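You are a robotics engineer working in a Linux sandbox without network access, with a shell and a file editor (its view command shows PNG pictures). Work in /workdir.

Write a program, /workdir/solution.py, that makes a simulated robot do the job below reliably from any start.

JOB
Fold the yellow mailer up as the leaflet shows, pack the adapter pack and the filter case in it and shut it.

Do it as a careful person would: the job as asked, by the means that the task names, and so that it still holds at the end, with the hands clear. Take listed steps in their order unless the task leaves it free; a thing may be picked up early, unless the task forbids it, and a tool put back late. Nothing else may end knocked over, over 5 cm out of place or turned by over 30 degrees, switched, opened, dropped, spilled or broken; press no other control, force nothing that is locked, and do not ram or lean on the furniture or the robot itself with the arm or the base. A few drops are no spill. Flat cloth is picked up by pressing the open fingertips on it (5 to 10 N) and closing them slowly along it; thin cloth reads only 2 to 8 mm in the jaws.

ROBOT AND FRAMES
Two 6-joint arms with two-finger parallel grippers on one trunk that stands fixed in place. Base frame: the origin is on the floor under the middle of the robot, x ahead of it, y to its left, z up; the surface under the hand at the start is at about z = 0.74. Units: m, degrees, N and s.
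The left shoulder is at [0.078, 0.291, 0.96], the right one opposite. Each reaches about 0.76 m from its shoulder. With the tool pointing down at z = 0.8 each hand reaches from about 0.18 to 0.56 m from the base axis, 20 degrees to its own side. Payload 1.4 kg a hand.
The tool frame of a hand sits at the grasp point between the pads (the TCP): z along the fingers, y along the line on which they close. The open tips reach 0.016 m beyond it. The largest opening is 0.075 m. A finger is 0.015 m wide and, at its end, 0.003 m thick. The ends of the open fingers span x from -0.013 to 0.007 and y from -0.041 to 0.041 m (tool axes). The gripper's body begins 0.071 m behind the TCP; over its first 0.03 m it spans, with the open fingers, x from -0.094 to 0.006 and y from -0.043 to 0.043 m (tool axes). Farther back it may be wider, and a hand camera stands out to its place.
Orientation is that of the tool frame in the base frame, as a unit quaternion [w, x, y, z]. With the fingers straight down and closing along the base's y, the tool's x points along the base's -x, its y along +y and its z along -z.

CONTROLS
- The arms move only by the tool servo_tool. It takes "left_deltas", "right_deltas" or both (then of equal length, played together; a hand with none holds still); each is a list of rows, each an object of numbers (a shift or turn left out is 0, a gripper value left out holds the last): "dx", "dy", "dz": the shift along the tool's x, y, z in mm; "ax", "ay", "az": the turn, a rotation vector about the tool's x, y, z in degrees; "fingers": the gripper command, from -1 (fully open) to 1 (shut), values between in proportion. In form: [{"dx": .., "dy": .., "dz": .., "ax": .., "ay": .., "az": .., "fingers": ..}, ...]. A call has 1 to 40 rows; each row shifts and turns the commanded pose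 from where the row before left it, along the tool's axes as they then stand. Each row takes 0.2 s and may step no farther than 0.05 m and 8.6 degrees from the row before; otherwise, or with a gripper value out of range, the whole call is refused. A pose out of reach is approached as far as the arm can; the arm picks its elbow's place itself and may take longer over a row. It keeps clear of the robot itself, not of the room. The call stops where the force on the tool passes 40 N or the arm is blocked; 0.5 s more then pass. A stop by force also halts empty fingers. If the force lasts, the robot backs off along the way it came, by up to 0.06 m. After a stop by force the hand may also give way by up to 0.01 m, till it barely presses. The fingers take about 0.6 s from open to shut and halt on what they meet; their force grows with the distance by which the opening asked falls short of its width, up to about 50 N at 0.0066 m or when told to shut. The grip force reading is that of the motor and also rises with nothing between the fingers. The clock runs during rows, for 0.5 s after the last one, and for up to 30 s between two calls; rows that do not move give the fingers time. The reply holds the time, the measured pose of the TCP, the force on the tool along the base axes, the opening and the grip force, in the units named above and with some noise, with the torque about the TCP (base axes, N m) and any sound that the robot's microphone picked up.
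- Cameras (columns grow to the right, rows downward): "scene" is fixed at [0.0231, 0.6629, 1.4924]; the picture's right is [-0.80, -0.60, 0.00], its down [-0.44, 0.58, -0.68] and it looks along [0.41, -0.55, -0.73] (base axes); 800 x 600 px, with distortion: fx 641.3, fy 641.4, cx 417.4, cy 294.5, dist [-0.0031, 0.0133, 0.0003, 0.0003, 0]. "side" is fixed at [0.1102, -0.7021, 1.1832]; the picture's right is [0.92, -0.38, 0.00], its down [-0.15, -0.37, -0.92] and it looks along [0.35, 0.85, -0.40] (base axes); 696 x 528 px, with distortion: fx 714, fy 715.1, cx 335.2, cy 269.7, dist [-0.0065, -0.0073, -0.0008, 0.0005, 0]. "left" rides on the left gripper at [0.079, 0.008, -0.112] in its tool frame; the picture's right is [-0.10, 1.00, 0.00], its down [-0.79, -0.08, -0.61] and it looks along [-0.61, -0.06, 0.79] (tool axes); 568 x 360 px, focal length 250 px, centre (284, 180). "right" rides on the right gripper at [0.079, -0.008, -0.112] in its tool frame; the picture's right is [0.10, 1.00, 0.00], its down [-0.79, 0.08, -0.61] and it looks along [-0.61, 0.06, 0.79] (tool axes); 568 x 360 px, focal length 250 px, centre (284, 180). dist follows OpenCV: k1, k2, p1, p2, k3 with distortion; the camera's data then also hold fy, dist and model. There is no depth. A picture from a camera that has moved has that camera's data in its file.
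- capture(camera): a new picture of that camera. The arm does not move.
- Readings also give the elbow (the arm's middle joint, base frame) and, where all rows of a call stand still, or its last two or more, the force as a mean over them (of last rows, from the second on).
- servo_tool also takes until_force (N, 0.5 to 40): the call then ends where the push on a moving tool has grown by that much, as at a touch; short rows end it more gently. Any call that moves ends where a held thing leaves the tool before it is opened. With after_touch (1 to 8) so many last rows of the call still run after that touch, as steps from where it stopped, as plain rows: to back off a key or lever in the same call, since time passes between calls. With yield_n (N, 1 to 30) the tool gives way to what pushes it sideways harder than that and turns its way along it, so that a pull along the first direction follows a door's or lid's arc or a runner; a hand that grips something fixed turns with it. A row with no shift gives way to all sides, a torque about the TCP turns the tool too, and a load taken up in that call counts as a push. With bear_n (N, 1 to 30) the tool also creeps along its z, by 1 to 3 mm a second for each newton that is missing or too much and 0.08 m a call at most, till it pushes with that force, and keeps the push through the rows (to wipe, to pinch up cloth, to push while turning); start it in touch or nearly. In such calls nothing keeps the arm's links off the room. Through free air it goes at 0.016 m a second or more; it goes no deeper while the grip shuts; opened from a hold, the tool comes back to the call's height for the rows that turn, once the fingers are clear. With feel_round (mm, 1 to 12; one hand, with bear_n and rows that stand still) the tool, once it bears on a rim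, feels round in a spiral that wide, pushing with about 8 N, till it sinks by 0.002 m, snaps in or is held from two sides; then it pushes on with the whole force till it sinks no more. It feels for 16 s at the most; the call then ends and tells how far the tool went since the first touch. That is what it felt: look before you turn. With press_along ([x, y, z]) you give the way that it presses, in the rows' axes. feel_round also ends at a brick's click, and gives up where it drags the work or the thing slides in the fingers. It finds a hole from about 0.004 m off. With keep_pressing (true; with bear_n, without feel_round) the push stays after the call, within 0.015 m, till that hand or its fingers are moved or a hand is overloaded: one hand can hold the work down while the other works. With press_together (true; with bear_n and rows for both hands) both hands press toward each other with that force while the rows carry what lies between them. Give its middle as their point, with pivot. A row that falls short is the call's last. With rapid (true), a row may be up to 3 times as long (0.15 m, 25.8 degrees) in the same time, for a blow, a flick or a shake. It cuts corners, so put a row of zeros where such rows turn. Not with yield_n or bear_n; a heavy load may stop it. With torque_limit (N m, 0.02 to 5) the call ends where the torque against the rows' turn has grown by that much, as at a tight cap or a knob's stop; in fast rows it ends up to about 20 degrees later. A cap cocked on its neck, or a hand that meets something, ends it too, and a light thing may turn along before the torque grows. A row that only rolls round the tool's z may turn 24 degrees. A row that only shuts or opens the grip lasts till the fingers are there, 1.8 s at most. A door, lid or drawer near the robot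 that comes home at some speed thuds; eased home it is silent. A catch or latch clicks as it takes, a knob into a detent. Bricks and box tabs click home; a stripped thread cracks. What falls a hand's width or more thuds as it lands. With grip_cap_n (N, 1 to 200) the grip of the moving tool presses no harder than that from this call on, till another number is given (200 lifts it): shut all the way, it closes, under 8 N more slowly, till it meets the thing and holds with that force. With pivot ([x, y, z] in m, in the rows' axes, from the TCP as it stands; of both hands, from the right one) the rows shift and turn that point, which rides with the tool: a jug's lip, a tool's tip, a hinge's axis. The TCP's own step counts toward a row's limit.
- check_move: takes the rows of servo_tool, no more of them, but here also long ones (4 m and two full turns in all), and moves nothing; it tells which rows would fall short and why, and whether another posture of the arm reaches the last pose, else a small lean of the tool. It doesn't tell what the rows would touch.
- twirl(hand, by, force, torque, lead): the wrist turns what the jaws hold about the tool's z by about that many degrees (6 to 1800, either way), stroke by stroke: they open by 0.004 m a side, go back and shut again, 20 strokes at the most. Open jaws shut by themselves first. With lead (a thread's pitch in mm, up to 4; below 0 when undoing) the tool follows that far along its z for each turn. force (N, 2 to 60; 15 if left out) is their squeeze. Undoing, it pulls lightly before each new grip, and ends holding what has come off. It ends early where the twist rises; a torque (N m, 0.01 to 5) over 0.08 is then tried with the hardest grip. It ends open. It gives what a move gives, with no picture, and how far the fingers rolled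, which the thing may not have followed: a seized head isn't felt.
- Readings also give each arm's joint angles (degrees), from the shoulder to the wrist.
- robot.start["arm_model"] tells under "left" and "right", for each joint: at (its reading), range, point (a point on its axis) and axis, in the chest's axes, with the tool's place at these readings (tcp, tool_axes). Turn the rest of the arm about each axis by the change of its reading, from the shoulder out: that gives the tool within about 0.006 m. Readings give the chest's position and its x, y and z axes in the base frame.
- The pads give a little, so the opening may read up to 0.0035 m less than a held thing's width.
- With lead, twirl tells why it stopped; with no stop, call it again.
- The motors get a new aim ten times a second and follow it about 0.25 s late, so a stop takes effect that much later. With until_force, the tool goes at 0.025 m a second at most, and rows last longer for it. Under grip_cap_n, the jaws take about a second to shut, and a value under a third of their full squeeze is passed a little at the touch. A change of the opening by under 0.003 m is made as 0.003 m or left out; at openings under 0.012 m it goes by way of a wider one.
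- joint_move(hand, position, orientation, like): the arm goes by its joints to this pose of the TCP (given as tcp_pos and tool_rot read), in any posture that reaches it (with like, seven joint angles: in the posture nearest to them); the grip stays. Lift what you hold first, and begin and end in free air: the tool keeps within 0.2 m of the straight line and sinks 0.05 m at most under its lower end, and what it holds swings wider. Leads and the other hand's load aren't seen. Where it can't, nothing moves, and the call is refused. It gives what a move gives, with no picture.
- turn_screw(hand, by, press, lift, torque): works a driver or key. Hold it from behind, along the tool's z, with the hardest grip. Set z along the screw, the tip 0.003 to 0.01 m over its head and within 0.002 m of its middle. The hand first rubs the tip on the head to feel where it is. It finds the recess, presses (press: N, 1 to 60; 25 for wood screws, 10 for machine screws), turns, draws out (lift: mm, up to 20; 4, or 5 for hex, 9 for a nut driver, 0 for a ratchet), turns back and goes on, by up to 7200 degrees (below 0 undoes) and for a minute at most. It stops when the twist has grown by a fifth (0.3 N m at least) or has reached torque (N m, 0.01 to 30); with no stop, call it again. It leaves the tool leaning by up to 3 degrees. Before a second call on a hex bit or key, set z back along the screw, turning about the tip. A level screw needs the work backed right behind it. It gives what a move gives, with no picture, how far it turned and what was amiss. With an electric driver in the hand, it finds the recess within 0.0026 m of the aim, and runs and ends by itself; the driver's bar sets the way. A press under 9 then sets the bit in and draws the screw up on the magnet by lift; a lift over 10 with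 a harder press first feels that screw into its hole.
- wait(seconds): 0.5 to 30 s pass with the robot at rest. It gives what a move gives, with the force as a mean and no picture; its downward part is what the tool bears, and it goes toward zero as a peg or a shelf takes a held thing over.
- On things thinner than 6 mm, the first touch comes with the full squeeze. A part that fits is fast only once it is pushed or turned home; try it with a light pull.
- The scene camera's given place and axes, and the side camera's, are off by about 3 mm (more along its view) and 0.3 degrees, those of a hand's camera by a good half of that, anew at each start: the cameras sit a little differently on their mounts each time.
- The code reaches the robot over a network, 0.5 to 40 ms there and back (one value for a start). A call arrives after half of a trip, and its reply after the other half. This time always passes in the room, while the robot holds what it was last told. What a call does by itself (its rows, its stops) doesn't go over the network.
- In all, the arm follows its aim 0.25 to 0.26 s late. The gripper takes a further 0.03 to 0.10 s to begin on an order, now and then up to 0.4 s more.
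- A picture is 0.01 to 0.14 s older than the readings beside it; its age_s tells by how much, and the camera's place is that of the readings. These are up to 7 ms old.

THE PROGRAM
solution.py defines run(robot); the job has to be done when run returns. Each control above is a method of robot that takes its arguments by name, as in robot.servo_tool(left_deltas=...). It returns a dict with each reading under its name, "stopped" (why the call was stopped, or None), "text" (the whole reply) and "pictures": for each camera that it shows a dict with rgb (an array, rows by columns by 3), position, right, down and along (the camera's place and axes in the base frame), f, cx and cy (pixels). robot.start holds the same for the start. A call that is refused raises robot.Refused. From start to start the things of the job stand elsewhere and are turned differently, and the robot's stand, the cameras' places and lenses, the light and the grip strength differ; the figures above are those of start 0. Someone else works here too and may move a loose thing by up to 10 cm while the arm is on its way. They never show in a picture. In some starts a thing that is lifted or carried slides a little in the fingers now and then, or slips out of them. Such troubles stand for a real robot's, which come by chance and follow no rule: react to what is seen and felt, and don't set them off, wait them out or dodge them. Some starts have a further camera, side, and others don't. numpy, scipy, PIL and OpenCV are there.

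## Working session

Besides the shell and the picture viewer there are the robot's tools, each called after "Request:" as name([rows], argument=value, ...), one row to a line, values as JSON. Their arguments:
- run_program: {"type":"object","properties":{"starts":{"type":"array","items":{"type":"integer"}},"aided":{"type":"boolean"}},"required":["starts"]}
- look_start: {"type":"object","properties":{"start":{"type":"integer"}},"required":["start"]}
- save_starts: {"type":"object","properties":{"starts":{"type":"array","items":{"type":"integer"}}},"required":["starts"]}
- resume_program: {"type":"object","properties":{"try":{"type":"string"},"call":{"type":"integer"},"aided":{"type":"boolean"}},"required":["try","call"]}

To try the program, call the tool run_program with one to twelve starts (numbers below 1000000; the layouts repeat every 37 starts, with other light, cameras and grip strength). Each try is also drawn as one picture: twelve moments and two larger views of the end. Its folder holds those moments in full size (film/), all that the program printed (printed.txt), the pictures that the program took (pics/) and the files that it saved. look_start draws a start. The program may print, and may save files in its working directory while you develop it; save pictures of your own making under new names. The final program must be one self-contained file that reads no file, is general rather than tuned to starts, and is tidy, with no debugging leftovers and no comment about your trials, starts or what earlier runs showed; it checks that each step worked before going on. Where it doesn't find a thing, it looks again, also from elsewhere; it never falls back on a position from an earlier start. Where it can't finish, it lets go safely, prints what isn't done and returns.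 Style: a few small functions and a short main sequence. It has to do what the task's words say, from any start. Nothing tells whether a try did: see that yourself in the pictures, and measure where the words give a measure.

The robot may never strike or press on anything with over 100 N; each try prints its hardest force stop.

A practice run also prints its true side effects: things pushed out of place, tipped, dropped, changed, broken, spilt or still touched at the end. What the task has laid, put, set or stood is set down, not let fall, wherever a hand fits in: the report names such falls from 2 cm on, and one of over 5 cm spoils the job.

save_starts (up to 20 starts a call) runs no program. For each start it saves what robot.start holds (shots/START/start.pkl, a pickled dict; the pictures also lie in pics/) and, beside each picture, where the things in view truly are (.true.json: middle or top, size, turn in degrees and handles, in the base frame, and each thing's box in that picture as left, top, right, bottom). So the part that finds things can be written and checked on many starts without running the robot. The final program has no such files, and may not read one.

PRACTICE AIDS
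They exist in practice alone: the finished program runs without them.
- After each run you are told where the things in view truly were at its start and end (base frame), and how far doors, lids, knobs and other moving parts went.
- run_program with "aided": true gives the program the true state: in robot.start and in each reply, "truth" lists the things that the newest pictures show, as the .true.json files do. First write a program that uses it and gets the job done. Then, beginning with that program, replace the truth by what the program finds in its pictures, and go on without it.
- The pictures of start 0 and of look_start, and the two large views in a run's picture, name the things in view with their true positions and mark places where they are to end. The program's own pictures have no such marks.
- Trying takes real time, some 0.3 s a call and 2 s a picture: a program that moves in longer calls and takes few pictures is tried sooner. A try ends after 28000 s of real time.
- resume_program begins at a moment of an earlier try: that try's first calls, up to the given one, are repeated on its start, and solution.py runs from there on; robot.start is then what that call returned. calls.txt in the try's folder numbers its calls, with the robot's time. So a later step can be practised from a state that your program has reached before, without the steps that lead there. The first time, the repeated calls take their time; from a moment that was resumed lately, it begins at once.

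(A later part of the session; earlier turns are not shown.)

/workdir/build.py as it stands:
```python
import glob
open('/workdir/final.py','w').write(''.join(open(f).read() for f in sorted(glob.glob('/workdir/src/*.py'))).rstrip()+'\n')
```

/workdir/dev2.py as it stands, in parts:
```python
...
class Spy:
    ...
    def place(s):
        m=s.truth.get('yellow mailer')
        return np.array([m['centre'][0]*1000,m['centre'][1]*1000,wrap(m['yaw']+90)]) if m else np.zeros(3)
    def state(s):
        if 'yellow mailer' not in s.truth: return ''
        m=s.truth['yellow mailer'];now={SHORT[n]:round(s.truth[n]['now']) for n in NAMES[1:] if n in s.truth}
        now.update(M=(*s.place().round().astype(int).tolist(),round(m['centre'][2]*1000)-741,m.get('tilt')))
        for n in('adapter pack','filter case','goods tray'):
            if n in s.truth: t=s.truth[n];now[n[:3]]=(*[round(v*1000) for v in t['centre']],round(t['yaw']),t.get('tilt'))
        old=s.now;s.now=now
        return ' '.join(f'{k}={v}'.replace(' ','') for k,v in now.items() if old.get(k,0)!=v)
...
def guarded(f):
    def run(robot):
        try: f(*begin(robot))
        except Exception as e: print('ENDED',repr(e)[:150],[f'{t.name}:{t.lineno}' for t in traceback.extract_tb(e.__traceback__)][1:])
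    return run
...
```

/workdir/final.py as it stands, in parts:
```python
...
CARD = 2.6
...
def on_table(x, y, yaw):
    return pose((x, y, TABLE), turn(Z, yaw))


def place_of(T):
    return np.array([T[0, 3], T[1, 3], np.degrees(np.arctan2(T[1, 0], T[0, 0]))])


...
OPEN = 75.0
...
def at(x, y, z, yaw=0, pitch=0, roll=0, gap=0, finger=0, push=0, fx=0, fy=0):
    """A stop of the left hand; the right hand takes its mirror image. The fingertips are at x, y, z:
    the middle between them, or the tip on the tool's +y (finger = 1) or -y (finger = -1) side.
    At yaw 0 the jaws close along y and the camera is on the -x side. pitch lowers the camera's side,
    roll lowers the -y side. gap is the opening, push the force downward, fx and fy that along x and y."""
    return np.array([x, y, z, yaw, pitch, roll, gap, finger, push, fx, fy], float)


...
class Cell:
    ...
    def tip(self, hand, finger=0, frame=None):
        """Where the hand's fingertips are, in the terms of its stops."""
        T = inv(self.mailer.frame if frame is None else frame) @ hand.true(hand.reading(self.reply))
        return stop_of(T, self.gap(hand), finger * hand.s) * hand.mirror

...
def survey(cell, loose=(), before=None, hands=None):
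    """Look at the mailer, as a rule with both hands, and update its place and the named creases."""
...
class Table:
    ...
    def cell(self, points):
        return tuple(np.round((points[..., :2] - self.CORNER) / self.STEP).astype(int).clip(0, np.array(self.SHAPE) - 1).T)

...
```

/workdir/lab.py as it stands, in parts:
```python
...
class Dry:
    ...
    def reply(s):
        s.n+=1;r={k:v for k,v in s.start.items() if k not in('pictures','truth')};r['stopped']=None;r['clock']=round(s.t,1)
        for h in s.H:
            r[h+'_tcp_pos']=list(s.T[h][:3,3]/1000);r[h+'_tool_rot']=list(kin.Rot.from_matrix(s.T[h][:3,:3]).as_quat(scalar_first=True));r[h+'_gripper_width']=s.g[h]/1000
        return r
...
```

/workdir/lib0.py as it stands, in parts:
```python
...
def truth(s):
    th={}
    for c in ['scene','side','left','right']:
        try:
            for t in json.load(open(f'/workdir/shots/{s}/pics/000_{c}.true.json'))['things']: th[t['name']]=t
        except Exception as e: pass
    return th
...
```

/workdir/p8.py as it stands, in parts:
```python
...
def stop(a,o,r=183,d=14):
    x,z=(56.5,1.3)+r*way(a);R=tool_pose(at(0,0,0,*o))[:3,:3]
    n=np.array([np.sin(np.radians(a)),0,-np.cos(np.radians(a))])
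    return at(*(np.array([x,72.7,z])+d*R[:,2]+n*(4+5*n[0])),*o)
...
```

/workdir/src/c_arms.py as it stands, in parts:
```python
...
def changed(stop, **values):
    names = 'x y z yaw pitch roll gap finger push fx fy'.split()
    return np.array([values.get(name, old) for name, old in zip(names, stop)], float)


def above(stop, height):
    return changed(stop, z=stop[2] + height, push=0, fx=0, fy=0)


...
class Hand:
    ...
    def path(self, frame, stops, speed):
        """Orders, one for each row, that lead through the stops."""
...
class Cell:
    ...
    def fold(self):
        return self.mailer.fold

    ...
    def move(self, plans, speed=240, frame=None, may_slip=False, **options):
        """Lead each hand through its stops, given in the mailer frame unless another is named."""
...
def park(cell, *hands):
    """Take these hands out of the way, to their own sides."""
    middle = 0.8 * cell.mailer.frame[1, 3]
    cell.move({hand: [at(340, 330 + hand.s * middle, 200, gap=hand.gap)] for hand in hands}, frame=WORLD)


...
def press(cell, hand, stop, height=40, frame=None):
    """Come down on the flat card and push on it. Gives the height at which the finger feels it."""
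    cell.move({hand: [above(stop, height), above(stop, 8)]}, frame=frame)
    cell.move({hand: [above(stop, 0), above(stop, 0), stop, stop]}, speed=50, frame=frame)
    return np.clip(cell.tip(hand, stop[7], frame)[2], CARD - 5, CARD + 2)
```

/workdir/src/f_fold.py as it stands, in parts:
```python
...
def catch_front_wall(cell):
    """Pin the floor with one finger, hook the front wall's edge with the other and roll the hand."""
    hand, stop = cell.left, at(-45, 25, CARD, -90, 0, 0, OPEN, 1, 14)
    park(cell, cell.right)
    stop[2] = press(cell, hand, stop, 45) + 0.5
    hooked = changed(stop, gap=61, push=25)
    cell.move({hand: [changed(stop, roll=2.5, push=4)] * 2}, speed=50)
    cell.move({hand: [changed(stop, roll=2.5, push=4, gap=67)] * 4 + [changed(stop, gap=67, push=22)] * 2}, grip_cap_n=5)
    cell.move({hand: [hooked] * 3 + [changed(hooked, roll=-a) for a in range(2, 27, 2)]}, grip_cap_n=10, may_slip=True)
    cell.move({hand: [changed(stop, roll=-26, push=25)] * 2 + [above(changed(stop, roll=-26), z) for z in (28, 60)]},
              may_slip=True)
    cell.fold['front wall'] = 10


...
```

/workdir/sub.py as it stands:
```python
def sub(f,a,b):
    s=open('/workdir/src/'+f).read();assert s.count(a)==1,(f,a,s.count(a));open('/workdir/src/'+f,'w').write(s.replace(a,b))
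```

```bash
cd /workdir && cat solution.py; cat sub.py; grep -n "MARK" runs/081_start3/log.txt runs/081_start11/log.txt
```

```text
import sys;sys.path.insert(0,'/workdir')
from dev2 import *
def test(spy,cell,res):
    hand=cell.left;park(cell,cell.right)
    def st(tag):
        a,b=cell.tip(hand,1),cell.tip(hand,-1);print(f" {tag}[{a[0]:.0f},{a[2]:.1f}|{b[0]:.0f},{b[2]:.1f} w{a[6]:.1f} F{cell.reply['left_wrist_force'][2]:.0f} g{cell.reply['left_gripper_force']:.0f} fw{spy.truth['yellow mailer front wall']['now'] if 'yellow mailer front wall' in spy.truth else spy.truth['front wall']['now']:.0f} M{spy.place()[0]:.0f}]",end='')
    off=place_of(cell.mailer.frame)-spy.place()
    for roll,push,cap,gap,cap2 in((2.5,4,5,67,10),(1.5,12,4,65,8),(2,20,5,65,8),(1.5,25,7,62,7),(2.5,25,7,62,7)):
        cell.mailer.frame=on_table(*spy.place()+off)
        stop = at(-46, 25, CARD, -90, 0, 0, OPEN, 1, 14)
        print('\n',roll,push,cap,gap,cap2,end='')
        stop[2] = press(cell, hand, stop, 30) + 0.5;st('p')
        cell.move({hand: [changed(stop, roll=roll, push=push)] * 2}, speed=50);st('r')
        cell.move({hand: [changed(stop, roll=roll, push=push,gap=gap)] * 6},grip_cap_n=cap);st('c')
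        cell.move({hand: [changed(stop, roll=-a, push=27,gap=58) for a in range(0,11,2)]},grip_cap_n=cap2,may_slip=True);st('l')
        cell.move({hand: [changed(stop, roll=-10, push=10)]*3+[above(stop,20)]},may_slip=True)
run=guarded(test)
def sub(f,a,b):
    s=open('/workdir/src/'+f).read();assert s.count(a)==1,(f,a,s.count(a));open('/workdir/src/'+f,'w').write(s.replace(a,b))
runs/081_start3/log.txt:90:MARK (1, 'lay_out') call 78 t=120.6 real=255
runs/081_start3/log.txt:182:MARK (1, 'fold the front wall') call 152 t=289.4 real=566
runs/081_start3/log.txt:207:MARK (1, 'fold the back wall') call 174 t=354.1 real=707
runs/081_start3/log.txt:208:MARK (2, 'raise_walls') call 174 t=354.1 real=707
runs/081_start3/log.txt:220:MARK (2, 'slide the mailer within reach') call 183 t=371.5 real=734
runs/081_start3/log.txt:250:MARK (2, 'fold the right ears') call 207 t=453.2 real=890
runs/081_start3/log.txt:270:MARK (2, 'fold the left ears') call 224 t=510.0 real=1012
runs/081_start3/log.txt:271:MARK (3, 'fold_all_ears') call 224 t=510.0 real=1012
runs/081_start3/log.txt:293:MARK (3, 'lock the left side') call 243 t=550.8 real=1127
runs/081_start3/log.txt:316:MARK (3, 'lock the right side') call 263 t=582.9 real=1230
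runs/081_start3/log.txt:317:MARK (4, 'lock_sides') call 263 t=582.9 real=1230
runs/081_start3/log.txt:329:MARK (4, 'slide the mailer within reach') call 272 t=598.6 real=1262
runs/081_start3/log.txt:364:MARK (4, 'pack the adapter pack') call 299 t=644.3 real=1345
runs/081_start3/log.txt:402:MARK (4, 'pack the filter case') call 328 t=691.0 real=1424
runs/081_start3/log.txt:403:MARK (5, 'pack_goods') call 328 t=691.0 real=1424
runs/081_start3/log.txt:416:MARK (5, 'fold the tuck flap') call 338 t=720.8 real=1494
runs/081_start3/log.txt:431:MARK (5, 'fold the left lid wing') call 350 t=756.5 real=1567
runs/081_start3/log.txt:446:MARK (5, 'fold the right lid wing') call 362 t=792.2 real=1650
runs/081_start3/log.txt:447:MARK (6, 'fold_lid_flaps') call 362 t=792.2 real=1651
runs/081_start3/log.txt:469:MARK (6, 'shut the lid') call 380 t=829.2 real=1738
runs/081_start3/log.txt:470:MARK (7, 'shut') call 380 t=829.2 real=1738
runs/081_start11/log.txt:98:MARK (1, 'lay_out') call 84 t=120.5 real=243
runs/081_start11/log.txt:139:MARK (1, 'fold the front wall') call 117 t=192.9 real=375
runs/081_start11/log.txt:164:MARK (1, 'fold the back wall') call 139 t=257.0 real=497
runs/081_start11/log.txt:165:MARK (2, 'raise_walls') call 139 t=257.0 real=497
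runs/081_start11/log.txt:182:MARK (2, 'fold the right ears') call 153 t=306.4 real=593
runs/081_start11/log.txt:202:MARK (2, 'fold the left ears') call 170 t=361.9 real=710
runs/081_start11/log.txt:203:MARK (3, 'fold_all_ears') call 170 t=361.9 real=710
runs/081_start11/log.txt:225:MARK (3, 'lock the left side') call 189 t=399.8 real=803
runs/081_start11/log.txt:248:MARK (3, 'lock the right side') call 209 t=430.7 real=883
runs/081_start11/log.txt:249:MARK (4, 'lock_sides') call 209 t=430.7 real=883
runs/081_start11/log.txt:284:MARK (4, 'pack the adapter pack') call 236 t=477.0 real=949
runs/081_start11/log.txt:319:MARK (4, 'pack the filter case') call 263 t=520.7 real=1016
runs/081_start11/log.txt:320:MARK (5, 'pack_goods') call 263 t=520.7 real=1016
runs/081_start11/log.txt:333:MARK (5, 'fold the tuck flap') call 273 t=550.0 real=1092
runs/081_start11/log.txt:348:MARK (5, 'fold the left lid wing') call 285 t=585.6 real=1173
runs/081_start11/log.txt:363:MARK (5, 'fold the right lid wing') call 297 t=621.6 real=1258
runs/081_start11/log.txt:364:MARK (6, 'fold_lid_flaps') call 297 t=621.6 real=1258
runs/081_start11/log.txt:384:MARK (6, 'shut the lid') call 314 t=657.9 real=1336
runs/081_start11/log.txt:385:MARK (7, 'shut') call 314 t=657.9 real=1336
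```

```bash
cd /workdir && python - <<'E'
from sub import sub
sub('f_fold.py','''    hand, stop = cell.left, at(-45, 25, CARD, -90, 0, 0, OPEN, 1, 14)
    park(cell, cell.right)
    stop[2] = press(cell, hand, stop, 45) + 0.5
    hooked = changed(stop, gap=61, push=25)
    cell.move({hand: [changed(stop, roll=2.5, push=4)] * 2}, speed=50)
    cell.move({hand: [changed(stop, roll=2.5, push=4, gap=67)] * 4 + [changed(stop, gap=67, push=22)] * 2}, grip_cap_n=5)
    cell.move({hand: [hooked] * 3 + [changed(hooked, roll=-a) for a in range(2, 27, 2)]}, grip_cap_n=10, may_slip=True)
''','''    hand, stop = cell.left, at(-46, 25, CARD, -90, 0, 0, OPEN, 1, 14)
    park(cell, cell.right)
    stop[2] = press(cell, hand, stop, 45) + 0.5
    pinning = changed(stop, roll=2.5, push=25)
    cell.move({hand: [pinning] * 2}, speed=50)
    cell.move({hand: [changed(pinning, gap=62)] * 6}, grip_cap_n=7)
    cell.move({hand: [changed(stop, roll=-a, push=27, gap=58) for a in range(0, 27, 2)]}, grip_cap_n=7, may_slip=True)
''')
E
python build.py
cat > solution.py <<'E'
import sys;sys.path.insert(0,'/workdir')
from dev2 import *
def test(spy,cell,res):
    catch_front_wall(cell);print(spy.state(),spy.now['fw'],spy.now['M'])
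    survey(cell,['front wall']);print(cell.fold['front wall'],spy.now['fw'],spy.now['M'])
run=guarded(test)
E
```

```text
(no output)
```

Request:
resume_program(try="runs/081_start3", call=78, aided=true)

```text
start 3: the program ran to its end; ended at 138 s after 10 calls; force stops 0; side effects: none; picture: runs/084_start3/film.png
truly, at the start (base frame, m): yellow mailer middle [0.515, 0.279, 0.741], turned -90.0 degrees; adapter pack middle [0.462, -0.115, 0.753], turned 92.0 degrees; yellow mailer inside top [0.519, 0.279, 0.743], turned -90.0 degrees; filter case middle [0.552, -0.112, 0.752], turned 92.0 degrees; yellow mailer left front ear middle [0.429, 0.389, 0.741], turned to -0.0 degrees (shut 90.0, open 0.0); yellow mailer left inner wall middle [0.514, 0.465, 0.741], turned to 0.0 degrees (shut 90.0, open 0.0); yellow mailer left wall top middle [0.514, 0.432, 0.741], turned to 0.0 degrees (shut 90.0, open 0.0); yellow mailer left outer wall middle [0.514, 0.398, 0.741], turned to -0.0 degrees (shut 90.0, open 0.0); yellow mailer front wall middle [0.428, 0.279, 0.741], turned to 0.0 degrees (shut 90.0, open 0.0); goods tray middle [0.507, -0.113, 0.746], turned 92.0 degrees; yellow mailer left back ear middle [0.6, 0.389, 0.741], turned to 0.0 degrees (shut 90.0, open 0.0)
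truly, at the end (base frame, m): yellow mailer middle [0.429, 0.193, 0.742], turned -83.0 degrees; adapter pack middle [0.462, -0.115, 0.753], turned 92.0 degrees; yellow mailer inside top [0.433, 0.194, 0.743], turned -83.0 degrees; filter case middle [0.552, -0.112, 0.752], turned 92.0 degrees; yellow mailer right front ear middle [0.357, 0.075, 0.744], turned to 0.1 degrees (shut 90.0, open 0.0); yellow mailer left front ear middle [0.332, 0.293, 0.744], turned to 0.1 degrees (shut 90.0, open 0.0); yellow mailer right wall top middle [0.447, 0.042, 0.742], turned to 0.2 degrees (shut 90.0, open 0.0); yellow mailer left wall top middle [0.412, 0.345, 0.742], turned to 0.1 degrees (shut 90.0, open 0.0); yellow mailer right outer wall middle [0.443, 0.075, 0.742], turned to 0.2 degrees (shut 90.0, open 0.0); yellow mailer left outer wall middle [0.416, 0.312, 0.742], turned to 0.1 degrees (shut 90.0, open 0.0); yellow mailer right inner wall middle [0.45, 0.009, 0.742], turned to -0.0 degrees (shut 90.0, open 0.0); yellow mailer left inner wall middle [0.408, 0.378, 0.742], turned to 0.0 degrees (shut 90.0, open 0.0); yellow mailer front wall middle [0.343, 0.184, 0.744], turned to 4.5 degrees (shut 90.0, open 0.0); yellow mailer right back ear middle [0.527, 0.094, 0.742], turned to 0.2 degrees (shut 90.0, open 0.0); yellow mailer left back ear middle [0.502, 0.312, 0.742], turned to 0.1 degrees (shut 90.0, open 0.0); goods tray middle [0.507, -0.113, 0.746], turned 92.0 degrees
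truly, parts that move: yellow mailer left front ear turns from 90 (shut) to 0 (open) degrees: -0 at the start, -0 to 0.1 on the way, 0.1 at the end; yellow mailer left inner wall turns from 90 (shut) to 0 (open) degrees: 0 at the start, 0 to 0 on the way, 0 at the end; yellow mailer left wall top turns from 90 (shut) to 0 (open) degrees: 0 at the start, 0 to 0.1 on the way, 0.1 at the end; yellow mailer left outer wall turns from 90 (shut) to 0 (open) degrees: -0 at the start, -0 to 0.1 on the way, 0.1 at the end; yellow mailer front wall turns from 90 (shut) to 0 (open) degrees: 0 at the start, 0 to 4.5 on the way, 4.5 at the end; yellow mailer left back ear turns from 90 (shut) to 0 (open) degrees: 0 at the start, 0 to 0.1 on the way, 0.1 at the end; yellow mailer right front ear turns from 90 (shut) to 0 (open) degrees: 0.1 at the start, 0.1 to 0.1 on the way, 0.1 at the end; yellow mailer right outer wall turns from 90 (shut) to 0 (open) degrees: 0.3 at the start, 0.2 to 0.3 on the way, 0.2 at the end
resumed at (1, 'lay_out') 78
 4 (429, 193, 7, 1, 0)
8.0 4 (429, 193, 7, 1, 0)
```

```bash
cd /workdir && cat runs/084_start3/log.txt; sed -n 90,182p runs/081_start3/log.txt | cut -c1-200
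```

```text
79 park:653 R[-130,353,200][1,-4,0]w0F[5,2,1]  M=(430,194,7,0,0) ada=(462,-115,753,92,0) fil=(552,-112,752,92,0) goo=(507,-113,746,92,0) 
80 catch_front_wall:903 L[-81,25,12][2,0,1]w75F[-2,0,3]   
81 catch_front_wall:903 L[-86,25,1][10,1,4]w75F[1,0,10]   
82 catch_front_wall:905 L[-88,28,-3][21,2,8]w75F[-1,-1,23]   
83 catch_front_wall:906 L[-85,27,-2][15,3,8]w72F[-3,-4,25]  fw=1 
84 catch_front_wall:907 L[-73,25,12][-18,12,20]w58F[0,-2,23]  fw=4 M=(429,193,7,0,0) 
85 catch_front_wall:908 L[-79,27,77][1,2,0]w75F[2,-1,-1]  M=(429,193,7,1,0) 
86 survey:751 L[-70,130,150][0,0,0]w75F[3,2,2] R[-70,130,150][0,0,0]w75F[0,-1,2]   
87 survey:752 capture  
88 survey:752 capture  
  seen 0.76 0.95 [421.6 202.6   7.8] [-7.4  9.6  0.8] fw=8/4
MARK (1, 'lay_out') call 78 t=120.6 real=255
ACT fold the front wall 1
79 park:653 R[-129,353,200][2,-3,0]w0F[5,2,0]   
80 catch_front_wall:899 L[-82,25,10][2,0,1]w75F[-2,1,2]   
81 catch_front_wall:899 L[-85,25,0][2,0,1]w75F[-4,1,4]   
82 catch_front_wall:900 L[-86,26,0][12,2,6]w66F[-2,-2,16]  fw=1 M=(432,194,6,0,0) 
83 catch_front_wall:901 L[-78,25,14][-20,10,18]w62F[1,-2,15]  fw=0 
84 catch_front_wall:902 L[-95,26,38][0,1,0]w75F[2,-1,-1]  M=(432,194,6,1,0) 
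85 survey:750 L[-70,131,149][0,1,-1]w75F[2,1,-2] R[-70,131,150][0,1,0]w75F[-2,-3,1]   
86 survey:751 capture  
87 survey:751 capture  
  seen 0.67 0.95 [424.1 202.    7.8] [-7.9  8.   1.8] fw=2/0 lfe=3/0 rfe=1/0
ACT fold the front wall 2
88 park:653 R[-133,354,199][0,-1,-1]w75F[-3,-2,-2]   
89 catch_front_wall:899 L[-83,26,10][0,1,1]w75F[0,0,2]   
90 catch_front_wall:899 L[-85,25,0][2,0,1]w75F[1,-1,2]   
91 catch_front_wall:900 L[-85,26,0][12,2,6]w66F[-2,-1,18]  fw=1 M=(432,194,6,0,0) 
92 catch_front_wall:901 L[-78,25,14][-20,11,18]w61F[-4,1,15]  fw=0 M=(433,194,6,1,0) 
93 catch_front_wall:902 L[-95,26,37][0,1,0]w75F[2,-2,-2]   
94 survey:750 L[-69,131,151][1,1,1]w75F[3,1,0] R[-71,131,151][-1,1,1]w75F[-4,-3,0]   
95 survey:751 capture  
96 survey:751 capture  
  seen 0.70 0.95 [424.8 203.3   7.7] [-8.2  9.3  1.7] fw=1/0 lfe=3/0 rfe=3/0
ACT fold the front wall 3
97 park:653 R[-134,356,200][0,0,0]w75F[-5,-1,-2]   
98 catch_front_wall:899 L[-84,24,11][-1,-1,2]w75F[-1,0,2]   
99 catch_front_wall:899 L[-87,26,1][1,1,1]w75F[-2,0,1]   
100 catch_front_wall:900 L[-85,26,0][12,2,6]w66F[-3,-2,19]  M=(434,194,6,0,0) 
101 catch_front_wall:901 L[-77,25,14][-19,10,18]w62F[-3,-1,20]  M=(433,194,6,0,0) 
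102 catch_front_wall:902 L[-95,25,38][0,0,0]w75F[2,-1,-2]  M=(433,194,6,1,0) 
103 survey:750 L[-71,130,149][-1,0,-1]w75F[2,2,0] R[-71,129,151][-1,-1,1]w75F[-2,-3,-1]   
104 survey:751 capture  
105 survey:751 capture  
  seen 0.75 0.94 [425.5 203.1   7.7] [-7.5  9.1  1.7] fw=1/0 lfe=4/0 rfe=3/0
ACT fold the front wall 4
106 park:653 R[-135,355,201][-1,-1,1]w75F[-6,-2,-2]   
107 catch_front_wall:899 L[-84,25,8][0,0,-1]w75F[-2,2,3]   
108 catch_front_wall:899 L[-84,26,0][3,1,1]w75F[1,-2,4]  M=(433,194,6,0,0) 
109 catch_front_wall:900 L[-85,26,0][13,2,6]w66F[-1,-2,19]  fw=1 M=(434,194,6,0,0) 
110 catch_front_wall:901 L[-77,25,14][-19,11,18]w62F[-3,-1,18]  fw=0 M=(435,194,6,0,0) 
111 catch_front_wall:902 L[-96,25,37][0,0,-1]w75F[0,0,2]  M=(435,194,6,1,0) 
112 survey:750 L[-69,130,149][1,0,-1]w75F[2,1,-2] R[-70,129,148][0,-1,-2]w75F[-4,-3,-1]   
113 survey:751 capture  
114 survey:751 capture  
  seen 0.71 0.95 [426.6 202.6   7.7] [-8.4  8.6  1.7] fw=2/0 lfe=3/0 rfe=2/0
ACT fold the front wall 5
115 park:653 R[-135,354,199][1,-2,-1]w75F[-5,-2,-2]   
116 catch_front_wall:899 L[-84,23,8][0,-2,-1]w75F[-1,0,2]   
117 catch_front_wall:899 L[-85,25,0][2,0,1]w75F[-2,1,2]   
118 catch_front_wall:900 L[-85,25,0][13,1,6]w66F[-1,-4,20]  fw=2 M=(435,194,6,0,0) 
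119 catch_front_wall:901 L[-78,24,13][-20,10,17]w60F[-4,-1,19]  M=(436,194,6,0,0) 
120 catch_front_wall:902 L[-95,25,37][1,0,0]w74F[3,-3,-2]  M=(436,194,6,1,0) 
121 survey:750 L[-71,131,150][-1,1,0]w74F[2,2,-2] R[-72,130,150][-2,0,0]w75F[-4,-3,0]   
122 survey:751 capture  
123 survey:751 capture  
  seen 0.74 0.95 [428.5 202.8   7.5] [-7.5  8.8  1.5] fw=3/2 lfe=2/0 rfe=1/0
ACT fold the front wall 6
124 park:653 R[-136,357,200][0,1,0]w75F[4,3,0]   
125 catch_front_wall:899 L[-82,26,11][1,1,2]w74F[-1,-1,2]   
126 catch_front_wall:899 L[-86,26,1][2,1,2]w74F[-2,1,1]   
127 catch_front_wall:900 L[-86,27,0][12,3,6]w66F[0,-2,18]  fw=4 M=(437,194,6,0,0) 
128 catch_front_wall:901 L[-78,26,14][-20,12,18]w61F[-5,-1,16]  fw=5 
129 catch_front_wall:902 L[-95,26,38][0,1,0]w75F[2,-3,-2]  M=(437,194,6,1,0) 
130 survey:750 L[-70,131,149][0,1,-1]w75F[0,0,0] R[-70,131,151][0,1,1]w75F[-2,-2,-1]   
131 survey:751 capture  
132 survey:751 capture  
  seen 0.74 0.95 [429.1 204.5   7.4] [-7.9 10.5  1.4] fw=7/5 lfe=2/0 rfe=1/0
ACT fold the front wall 7
133 park:653 R[-136,355,198][0,-1,-2]w75F[-2,1,-1]   
134 catch_front_wall:899 L[-83,24,11][0,-1,2]w75F[-3,2,2]   
135 catch_front_wall:899 L[-86,26,1][1,1,2]w75F[-2,1,2]   
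136 catch_front_wall:900 L[-86,26,0][12,2,6]w66F[-2,-2,18]  fw=8 M=(437,194,6,0,0) 
137 catch_front_wall:901 L[-79,25,14][-21,10,19]w61F[-6,0,16]  fw=36 M=(438,194,6,0,0) 
138 catch_front_wall:902 L[-95,24,38][0,-1,0]w75F[2,0,2]  fw=12 M=(438,194,6,1,0) 
139 survey:750 L[-70,131,150][0,1,0]w75F[0,0,-2] R[-70,130,149][0,0,-1]w75F[-3,-3,-1]   
140 survey:751 capture  
141 survey:751 capture  
  seen 0.75 0.95 [429.8 203.6   7.6] [-8.2  9.6  1.6] fw=14/12 lfe=2/0 rfe=1/0
ACT fold the front wall 8
142 can_reach:626 check_move  
143 fold_front_wall:922 L[-101,26,67][-1,1,2]w60F[-2,2,2] R[25,49,103][0,-1,0]w0F[-1,0,0]   
144 fold_front_wall:923 R[26,48,11][1,-2,1]w0F[-10,-7,2]   
145 fold_front_wall:923 R[20,50,-4][17,-33,41]w0F[1,-2,22]  M=(438,194,6,0,0) 
146 fold_front_wall:925 L[12,26,43][-13,6,-1]w60F[-8,1,8]  fw=139 lfe=-8 rfe=-8 M=(438,195,6,0,0) 
147 fold_front_wall:926 wait fw=140 lfe=-10 rfe=-10 
148 fold_front_wall:927 L[-47,25,100][0,0,0]w60F[5,-2,-1]  fw=83 lfe=0 rfe=0 
149 lift_off:892 R[25,48,99][0,-2,-4]w0F[-7,-5,0]   
150 survey:750 L[-69,130,151][1,0,1]w73F[1,2,0] R[-71,128,149][-1,-2,-1]w75F[1,1,0]   
151 survey:751 capture  
152 survey:751 capture  
  seen 0.70 0.92 [430.7 204.8   7.2] [-7.3  9.8  1.2] fw=83/83 lfe=0/-0 rfe=-1/-0
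fold the front wall x8
MARK (1, 'fold the front wall') call 152 t=289.4 real=566
```

```bash
cd /workdir && cat runs/083_start3/printed.txt; cat runs/082*/printed.txt; for d in runs/081_start*; do echo $d $(grep -A4 "catch_front_wall:899" $d/log.txt | grep -E "catch_front_wall:(900|901|902)" | sed -E 's/.*:(90.) L(\[[^]]*\])\[[^]]*\]w([0-9]+)F[^ ]* +(fw=[0-9]+)?.*/\1\2w\3 \4;/' | tr '\n' ' ' | cut -c1-260); done
```

```text
resumed at (1, 'lay_out') 78

 2.5 4 5 67 10 p[-50,0.3|-125,1.2 w74.8 F9 g0 fw0 M430] r[-48,1.4|-122,-1.3 w74.7 F4 g0 fw0 M430] c[-50,1.2|-117,-0.7 w66.8 F8 g4 fw1 M431] l[-53,-1.1|-115,11.9 w63.1 F26 g11 fw15 M432]
 1.5 12 4 65 8 p[-50,0.5|-125,1.2 w75.0 F10 g0 fw0 M432] r[-49,0.6|-124,-0.7 w75.0 F11 g0 fw0 M432] c[-49,0.2|-119,-0.6 w70.1 F12 g6 fw1 M432] l[-50,-1.0|-117,12.4 w67.8 F27 g12 fw14 M432]
 2 20 5 65 8 p[-51,0.4|-125,1.3 w74.7 F11 g0 fw0 M432] r[-51,-0.7|-126,-2.3 w74.7 F20 g0 fw0 M432] c[-51,-0.6|-120,-1.5 w69.1 F19 g4 fw1 M431] l[-50,-0.9|-117,12.6 w68.4 F26 g4 fw15 M431]
 1.5 25 7 62 7 p[-51,0.5|-126,1.7 w75.0 F10 g0 fw0 M431] r[-52,-1.3|-127,-2.2 w74.8 F23 g0 fw0 M431] c[-53,-1.7|-121,-1.6 w68.7 F25 g7 fw1 M431] l[-50,-1.2|-117,12.3 w68.1 F26 g4 fw14 M431]
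 2.5 25 7 62 7 p[-49,0.3|-124,0.9 w75.0 F10 g0 fw0 M431] r[-50,-1.7|-125,-4.6 w75.0 F22 g0 fw0 M431] c[-50,-1.3|-121,-2.5 w70.9 F26 g7 fw2 M431] l[-48,-1.2|-117,12.7 w70.3 F27 g4 fw16 M431]resumed at (1, 'lay_out') 78
fold the front wall x3
80 catch_front_wall:903 L[-81,25,12][2,0,1]w75F[-1,0,2]   
81 catch_front_wall:903 L[-86,25,1][9,1,4]w75F[1,-1,9]   
82 catch_front_wall:905 L[-84,26,0][2,1,2]w75F[1,-1,5]   
83 catch_front_wall:906 L[-85,27,0][12,3,7]w66F[-1,-4,21]  fw=1 M=(432,194,6,0,0) 
84 catch_front_wall:907 L[-78,25,14][-21,11,19]w61F[-4,0,16]  fw=0 M=(432,194,6,1,0) 
85 catch_front_wall:908 L[-78,26,78][1,1,0]w75F[4,-1,-2]  M=(434,194,6,1,0) 
90 catch_front_wall:903 L[-80,26,12][2,1,2]w75F[0,1,2]   
91 catch_front_wall:903 L[-85,26,1][10,1,4]w75F[-1,1,10]  M=(433,194,6,0,0) 
92 catch_front_wall:905 L[-83,27,0][3,2,3]w75F[1,-1,6]   
93 catch_front_wall:906 L[-84,27,0][13,3,8]w66F[-2,-3,21]  fw=3 M=(435,194,6,0,0) 
94 catch_front_wall:907 L[-78,26,15][-21,12,21]w62F[2,-2,18]  fw=32 
95 catch_front_wall:908 L[-78,25,77][1,0,0]w75F[-2,1,-2]  fw=10 M=(436,194,6,1,0) 
99 fold_front_wall:923 L[-98,26,57][0,1,2]w60F[-4,3,1] R[24,49,104][-1,-1,1]w0F[2,1,1]   
100 fold_front_wall:924 R[27,49,13][2,-1,3]w0F[-7,-4,2]   
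101 fold_front_wall:924 R[21,50,-3][17,-32,41]w0F[1,-3,21]  M=(436,194,6,0,0) 
102 fold_front_wall:926 L[14,26,36][-20,7,1]w60F[-10,2,8]  fw=139 lfe=-6 rfe=-6 
103 fold_front_wall:928 wait lfe=-9 rfe=-9 
104 fold_front_wall:929 L[-42,25,94][3,0,0]w60F[4,-1,-1]  fw=83 lfe=0 rfe=0 

runs/081_start10 900[-84,26,1]w66 fw=2; 901[-78,26,16]w64 fw=31; 902[-95,24,37]w75 fw=10;
runs/081_start11 900[-86,27,2]w68 fw=2; 901[-80,26,17]w62 fw=4; 902[-96,25,37]w75 ; 900[-84,27,2]w67 fw=7; 901[-79,27,17]w65 fw=33; 902[-96,25,37]w75 fw=11;
runs/081_start13 900[-85,27,3]w67 fw=2; 901[-79,26,18]w65 fw=32; 902[-95,25,39]w75 fw=10;
runs/081_start14 900[-85,27,3]w70 fw=3; 901[-78,26,18]w68 fw=33; 902[-95,25,40]w75 fw=11;
runs/081_start15
runs/081_start16 900[-84,25,2]w68 fw=2; 901[-78,25,18]w65 fw=32; 902[-96,24,38]w75 fw=10;
runs/081_start17 900[-85,26,2]w67 fw=3; 901[-79,26,17]w64 fw=32; 902[-96,25,39]w75 fw=10;
runs/081_start18
runs/081_start19 900[-85,26,1]w66 fw=2; 901[-79,26,16]w64 fw=32; 902[-96,26,37]w75 fw=10;
runs/081_start20 900[-86,26,2]w66 fw=3; 901[-80,25,17]w64 fw=32; 902[-95,25,38]w75 fw=10;
runs/081_start3 900[-86,26,0]w66 fw=1; 901[-78,25,14]w62 fw=0; 902[-95,26,38]w75 ; 900[-85,26,0]w66 fw=1; 901[-78,25,14]w61 fw=0; 902[-95,26,37]w75 ; 900[-85,26,0]w66 ; 901[-77,25,14]w62 ; 902[-95,25,38]w75 ; 900[-85,26,0]w66 fw=1; 901[-77,25,14]w62 fw=0; 902[-96,25,37]w75 ;
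runs/081_start31 900[-85,26,0]w66 fw=2; 901[-79,25,15]w61 fw=30; 902[-94,25,38]w75 fw=9;
```

```bash
cd /workdir && cat > solution.py <<'E'
import sys;sys.path.insert(0,'/workdir')
from dev2 import *
def test(spy,cell,res):
    hand=cell.left;park(cell,cell.right)
    def st(tag):
        a,b=cell.tip(hand,1),cell.tip(hand,-1);print(f" {tag}[{a[0]:.0f},{a[2]:.1f}|{b[0]:.0f},{b[2]:.1f} w{a[6]:.1f} g{cell.reply['left_gripper_force']:.0f} fw{spy.truth['front wall']['now']:.0f}]",end='')
    off=place_of(cell.mailer.frame)-spy.place()
    for dx in (0,2,-2):
      for roll,push,cap,n,cap2,step in((2.5,25,7,6,7,2),(2.5,25,7,10,7,1),(1.5,20,9,5,9,1),(1,25,12,5,12,1),(2.5,8,4,10,9,2)):
        cell.mailer.frame=on_table(*spy.place()+off)
        stop = at(-46+dx, 25, CARD, -90, 0, 0, OPEN, 1, 14)
        print('\n',dx,roll,push,cap,n,cap2,step,end='')
        stop[2] = press(cell, hand, stop, 20) + 0.5
        cell.move({hand: [changed(stop, roll=roll, push=push)] * 2}, speed=50)
        cell.move({hand: [changed(stop, roll=roll, push=push,gap=55)] * n},grip_cap_n=cap);st('c')
        cell.move({hand: [changed(stop, roll=-a, push=27,gap=55) for a in np.arange(step-roll,9,step)]},grip_cap_n=cap2,may_slip=True);st('l')
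        cell.move({hand: [changed(stop, roll=-8, push=10)]*3+[above(stop,20)]},may_slip=True)
run=guarded(test)
E
```

```text
(no output)
```

Request:
resume_program(try="runs/081_start3", call=78, aided=true)

```text
start 3: the program ran to its end; ended at 130 s after 5 calls; force stops 1, the hardest at 40 N; side effects: mailer is still touched; mailer front is still touched; picture: runs/085_start3/film.png
truly, at the start (base frame, m): yellow mailer middle [0.515, 0.279, 0.741], turned -90.0 degrees; adapter pack middle [0.462, -0.115, 0.753], turned 92.0 degrees; yellow mailer inside top [0.519, 0.279, 0.743], turned -90.0 degrees; filter case middle [0.552, -0.112, 0.752], turned 92.0 degrees; yellow mailer left front ear middle [0.429, 0.389, 0.741], turned to -0.0 degrees (shut 90.0, open 0.0); yellow mailer left inner wall middle [0.514, 0.465, 0.741], turned to 0.0 degrees (shut 90.0, open 0.0); yellow mailer left wall top middle [0.514, 0.432, 0.741], turned to 0.0 degrees (shut 90.0, open 0.0); yellow mailer left outer wall middle [0.514, 0.398, 0.741], turned to -0.0 degrees (shut 90.0, open 0.0); yellow mailer front wall middle [0.428, 0.279, 0.741], turned to 0.0 degrees (shut 90.0, open 0.0); goods tray middle [0.507, -0.113, 0.746], turned 92.0 degrees; yellow mailer left back ear middle [0.6, 0.389, 0.741], turned to 0.0 degrees (shut 90.0, open 0.0)
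truly, at the end (base frame, m): yellow mailer middle [0.431, 0.194, 0.741], turned -84.0 degrees; adapter pack middle [0.462, -0.115, 0.753], turned 92.0 degrees; yellow mailer inside top [0.435, 0.194, 0.743], turned -84.0 degrees; filter case middle [0.552, -0.112, 0.752], turned 92.0 degrees; yellow mailer front wall middle [0.345, 0.184, 0.741], turned to -0.0 degrees (shut 90.0, open 0.0); yellow mailer left front ear middle [0.333, 0.294, 0.742], turned to 0.1 degrees (shut 90.0, open 0.0); yellow mailer left outer wall middle [0.417, 0.312, 0.742], turned to 0.1 degrees (shut 90.0, open 0.0); yellow mailer right front ear middle [0.358, 0.075, 0.742], turned to 0.1 degrees (shut 90.0, open 0.0); yellow mailer left wall top middle [0.414, 0.346, 0.742], turned to 0.1 degrees (shut 90.0, open 0.0); yellow mailer right outer wall middle [0.444, 0.076, 0.742], turned to 0.3 degrees (shut 90.0, open 0.0); yellow mailer back wall middle [0.517, 0.204, 0.742], turned to 0.0 degrees (shut 90.0, open 0.0); yellow mailer left inner wall middle [0.41, 0.379, 0.742], turned to 0.0 degrees (shut 90.0, open 0.0); yellow mailer left back ear middle [0.504, 0.313, 0.742], turned to 0.1 degrees (shut 90.0, open 0.0); yellow mailer right wall top middle [0.448, 0.042, 0.742], turned to 0.1 degrees (shut 90.0, open 0.0); yellow mailer right back ear middle [0.528, 0.094, 0.742], turned to 0.2 degrees (shut 90.0, open 0.0); yellow mailer right inner wall middle [0.452, 0.009, 0.742], turned to -0.0 degrees (shut 90.0, open 0.0)
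truly, parts that move: yellow mailer left front ear turns from 90 (shut) to 0 (open) degrees: -0 at the start, -0 to 0.1 on the way, 0.1 at the end; yellow mailer left inner wall turns from 90 (shut) to 0 (open) degrees: 0 at the start, 0 to 0 on the way, 0 at the end; yellow mailer left wall top turns from 90 (shut) to 0 (open) degrees: 0 at the start, 0 to 0.1 on the way, 0.1 at the end; yellow mailer left outer wall turns from 90 (shut) to 0 (open) degrees: -0 at the start, -0 to 0.1 on the way, 0.1 at the end; yellow mailer front wall turns from 90 (shut) to 0 (open) degrees: 0 at the start, 0 to 0.2 on the way, -0 at the end; yellow mailer left back ear turns from 90 (shut) to 0 (open) degrees: 0 at the start, 0 to 0.1 on the way, 0.1 at the end; yellow mailer right front ear turns from 90 (shut) to 0 (open) degrees: 0.1 at the start, 0.1 to 0.1 on the way, 0.1 at the end; yellow mailer right outer wall turns from 90 (shut) to 0 (open) degrees: 0.3 at the start, 0.3 to 0.3 on the way, 0.3 at the end
resumed at (1, 'lay_out') 78

 0 2.5 25 7 6 7 2  !STOP 83 test stopped in row 2 (left hand): the force on the tool passed its limit at 40 N (the readings are from 
ENDED Failed('the arm stopped: stopped in row 2 (left hand): the force on the tool passed its limit at 40 N (the readings are from after the stop); the comm ['test:15', 'move:588']
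```

Request:
resume_program(try="runs/081_start11", call=84, aided=true)

```text
start 11: the program ran to its end; ended at 149 s after 17 calls; force stops 1, the hardest at 40 N; side effects: mailer is still touched; mailer front is still touched; picture: runs/086_start11/film.png
truly, at the start (base frame, m): yellow mailer middle [0.353, 0.088, 0.741], turned -95.0 degrees; adapter pack middle [0.471, -0.262, 0.753], turned 155.0 degrees; yellow mailer inside top [0.357, 0.088, 0.743], turned -95.0 degrees; filter case middle [0.509, -0.18, 0.752], turned 155.0 degrees; yellow mailer front wall middle [0.267, 0.095, 0.741], turned to 0.0 degrees (shut 90.0, open 0.0); yellow mailer left front ear middle [0.277, 0.205, 0.741], turned to -0.0 degrees (shut 90.0, open 0.0); yellow mailer left outer wall middle [0.363, 0.207, 0.741], turned to -0.0 degrees (shut 90.0, open 0.0); yellow mailer right inner wall middle [0.338, -0.098, 0.741], turned to 0.0 degrees (shut 90.0, open 0.0); yellow mailer left wall top middle [0.366, 0.24, 0.741], turned to 0.0 degrees (shut 90.0, open 0.0); yellow mailer back wall middle [0.44, 0.081, 0.741], turned to -0.0 degrees (shut 90.0, open 0.0); yellow mailer right wall top middle [0.34, -0.064, 0.741], turned to 0.0 degrees (shut 90.0, open 0.0); goods tray middle [0.49, -0.221, 0.746], turned 155.0 degrees; yellow mailer left back ear middle [0.448, 0.19, 0.741], turned to 0.0 degrees (shut 90.0, open 0.0); yellow mailer right front ear middle [0.259, -0.014, 0.741], turned to -0.0 degrees (shut 90.0, open 0.0); yellow mailer left inner wall middle [0.369, 0.273, 0.741], turned to 0.0 degrees (shut 90.0, open 0.0); yellow mailer right outer wall middle [0.343, -0.031, 0.741], turned to -0.0 degrees (shut 90.0, open 0.0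)
truly, at the end (base frame, m): yellow mailer middle [0.388, 0.14, 0.741], turned -84.0 degrees; adapter pack middle [0.471, -0.262, 0.753], turned 155.0 degrees; yellow mailer inside top [0.392, 0.14, 0.743], turned -84.0 degrees; filter case middle [0.509, -0.18, 0.752], turned 155.0 degrees; yellow mailer front wall middle [0.302, 0.131, 0.742], turned to 0.3 degrees (shut 90.0, open 0.0); yellow mailer left front ear middle [0.291, 0.24, 0.742], turned to 0.2 degrees (shut 90.0, open 0.0); yellow mailer left outer wall middle [0.375, 0.258, 0.742], turned to 0.1 degrees (shut 90.0, open 0.0); yellow mailer right front ear middle [0.315, 0.022, 0.742], turned to 0.1 degrees (shut 90.0, open 0.0); yellow mailer left wall top middle [0.372, 0.292, 0.742], turned to 0.4 degrees (shut 90.0, open 0.0); yellow mailer right outer wall middle [0.401, 0.022, 0.742], turned to 0.1 degrees (shut 90.0, open 0.0); yellow mailer back wall middle [0.475, 0.149, 0.741], turned to -0.0 degrees (shut 90.0, open 0.0); yellow mailer left inner wall middle [0.368, 0.325, 0.742], turned to 0.1 degrees (shut 90.0, open 0.0); yellow mailer left back ear middle [0.461, 0.258, 0.742], turned to 0.2 degrees (shut 90.0, open 0.0); yellow mailer right wall top middle [0.405, -0.012, 0.742], turned to 0.1 degrees (shut 90.0, open 0.0); yellow mailer right back ear middle [0.485, 0.04, 0.742], turned to 0.3 degrees (shut 90.0, open 0.0); yellow mailer right inner wall middle [0.408, -0.045, 0.742], turned to -0.0 degrees (shut 90.0, open 0.0)
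truly, parts that move: yellow mailer front wall turns from 90 (shut) to 0 (open) degrees: 0 at the start, 0 to 13.3 on the way, 0.3 at the end; yellow mailer left front ear turns from 90 (shut) to 0 (open) degrees: -0 at the start, -0 to 0.2 on the way, 0.2 at the end; yellow mailer left outer wall turns from 90 (shut) to 0 (open) degrees: -0 at the start, -0 to 0.8 on the way, 0.1 at the end; yellow mailer right inner wall turns from 90 (shut) to 0 (open) degrees: 0 at the start, 0 to 0 on the way, -0 at the end; yellow mailer left wall top turns from 90 (shut) to 0 (open) degrees: 0 at the start, 0 to 0.5 on the way, 0.4 at the end; yellow mailer back wall turns from 90 (shut) to 0 (open) degrees: -0 at the start, -0 to -0 on the way, -0 at the end; yellow mailer right wall top turns from 90 (shut) to 0 (open) degrees: 0 at the start, 0 to 0.1 on the way, 0.1 at the end; yellow mailer left back ear turns from 90 (shut) to 0 (open) degrees: 0 at the start, 0 to 0.2 on the way, 0.2 at the end
resumed at (1, 'lay_out') 84

 0 2.5 25 7 6 7 2 c[-53,-0.2|-123,-0.2 w69.7 g6 fw2] l[-52,0.5|-120,12.2 w69.2 g4 fw13]
 0 2.5 25 7 10 7 1 c[-51,-0.4|-121,-0.9 w69.9 g10 fw1] l[-51,-0.2|-119,12.5 w69.5 g7 fw13]
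 0 1.5 20 9 5 9 1  !STOP 101 test stopped in row 2 (left hand): the force on the tool passed its limit at 40 N (the readings are from 
ENDED Failed('the arm stopped: stopped in row 2 (left hand): the force on the tool passed its limit at 40 N (the readings are from after the stop); the comm ['test:15', 'move:588']
```

```bash
cd /workdir && cat runs/085_start3/log.txt runs/086_start11/log.txt | cut -c1-250
```

```text
79 park:653 R[-130,353,200][2,-3,0]w0F[5,2,1]  M=(430,194,7,0,0) ada=(462,-115,753,92,0) fil=(552,-112,752,92,0) goo=(507,-113,746,92,0) 
80 test:13 L[-82,26,11][1,1,1]w75F[-3,0,2]   
81 test:13 L[-87,25,1][9,1,4]w75F[-2,1,11]   
82 test:14 L[-89,27,-3][20,2,8]w75F[0,-1,22]   
83 test:15 L[-83,27,0][12,2,10]w69F[1,-2,5]  M=(431,194,6,0,0) 
  !STOP 83 test stopped in row 2 (left hand): the force on the tool passed its limit at 40 N (the readings are from 
85 park:653 R[-81,350,199][0,-1,-1]w0F[2,0,-2]  M=(391,140,6,0,0) ada=(471,-262,753,155,0) fil=(509,-180,752,155,0) goo=(490,-221,746,155,0) 
86 test:13 L[-85,26,10][-1,1,0]w75F[1,1,3]   
87 test:13 L[-86,27,2][8,2,5]w75F[0,-3,19]   
88 test:14 L[-90,28,0][15,2,8]w74F[6,-4,28]  M=(391,140,6,1,0) 
89 test:15 L[-88,31,0][4,5,8]w70F[-5,-6,29]  fw=2 M=(389,139,6,0,0) 
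90 test:16 L[-86,29,6][-6,9,11]w69F[-5,-5,28]  fw=13 M=(389,140,6,0,0) 
91 test:17 L[-84,26,22][-1,1,-1]w75F[2,0,-3]  fw=0 M=(389,140,6,1,0) 
92 test:13 L[-85,26,10][-1,1,-1]w75F[-2,3,2]   
93 test:13 L[-85,27,2][9,2,5]w75F[0,-3,20]  M=(389,140,6,0,0) 
94 test:14 L[-89,28,0][15,2,8]w74F[8,-4,29]  M=(389,140,6,1,0) 
95 test:15 L[-86,30,-1][5,5,8]w70F[-6,-6,28]  fw=1 M=(388,140,6,0,0) 
96 test:16 L[-85,30,6][-6,10,11]w70F[-4,-5,29]  fw=13 
97 test:17 L[-84,26,22][-1,1,-1]w75F[3,-2,-2]  fw=0 M=(388,140,6,1,0) 
98 test:13 L[-85,26,10][-1,1,0]w75F[0,0,2]   
99 test:13 L[-86,27,2][8,2,5]w75F[-1,-3,18]  M=(388,140,6,0,0) 
100 test:14 L[-87,29,0][12,3,6]w75F[0,-2,23]   
101 test:15 L[-83,28,3][4,3,9]w70F[0,-1,3]   
  !STOP 101 test stopped in row 2 (left hand): the force on the tool passed its limit at 40 N (the readings are from 
```

```bash
cd /workdir && cat > solution.py <<'E'
import sys;sys.path.insert(0,'/workdir')
from dev2 import *
def test(spy,cell,res):
    hand=cell.left;park(cell,cell.right)
    def st(tag):
        a,b=cell.tip(hand,1),cell.tip(hand,-1);print(f" {tag}[{a[0]:.0f},{a[2]:.1f}|{b[0]:.0f},{b[2]:.1f} w{a[6]:.1f} g{cell.reply['left_gripper_force']:.0f} F{cell.reply['left_wrist_force'][2]:.0f} fw{spy.truth['front wall']['now']:.0f}]",end='')
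    off=place_of(cell.mailer.frame)-spy.place()
    for dx in (0,2,-2):
      for roll,push,cap,n,push2,cap2 in((2,12,5,10,20,5),(2,12,4,10,20,7),(1,16,6,10,20,6),(3,16,6,10,22,8)):
        cell.mailer.frame=on_table(*spy.place()+off)
        stop = at(-46+dx, 25, CARD, -90, 0, 0, OPEN, 1, 12)
        print('\n',dx,roll,push,cap,n,push2,cap2,end='')
        try:
          stop[2] = press(cell, hand, stop, 20) + 0.5
          cell.move({hand: [changed(stop, roll=roll, push=push)] * 2}, speed=50)
          cell.move({hand: [changed(stop, roll=roll, push=push,gap=g) for g in [66]*4+[62]*(n-4)]},grip_cap_n=cap);st('c')
          cell.move({hand: [changed(stop, roll=-a, push=push2,gap=58) for a in np.arange(1-roll,9,1.5)]},grip_cap_n=cap2,may_slip=True);st('l')
        except Failed: pass
        cell.move({hand: [changed(stop, roll=-8, push=10)]*3+[above(stop,20)]},may_slip=True)
run=guarded(test)
E
```

```text
(no output)
```

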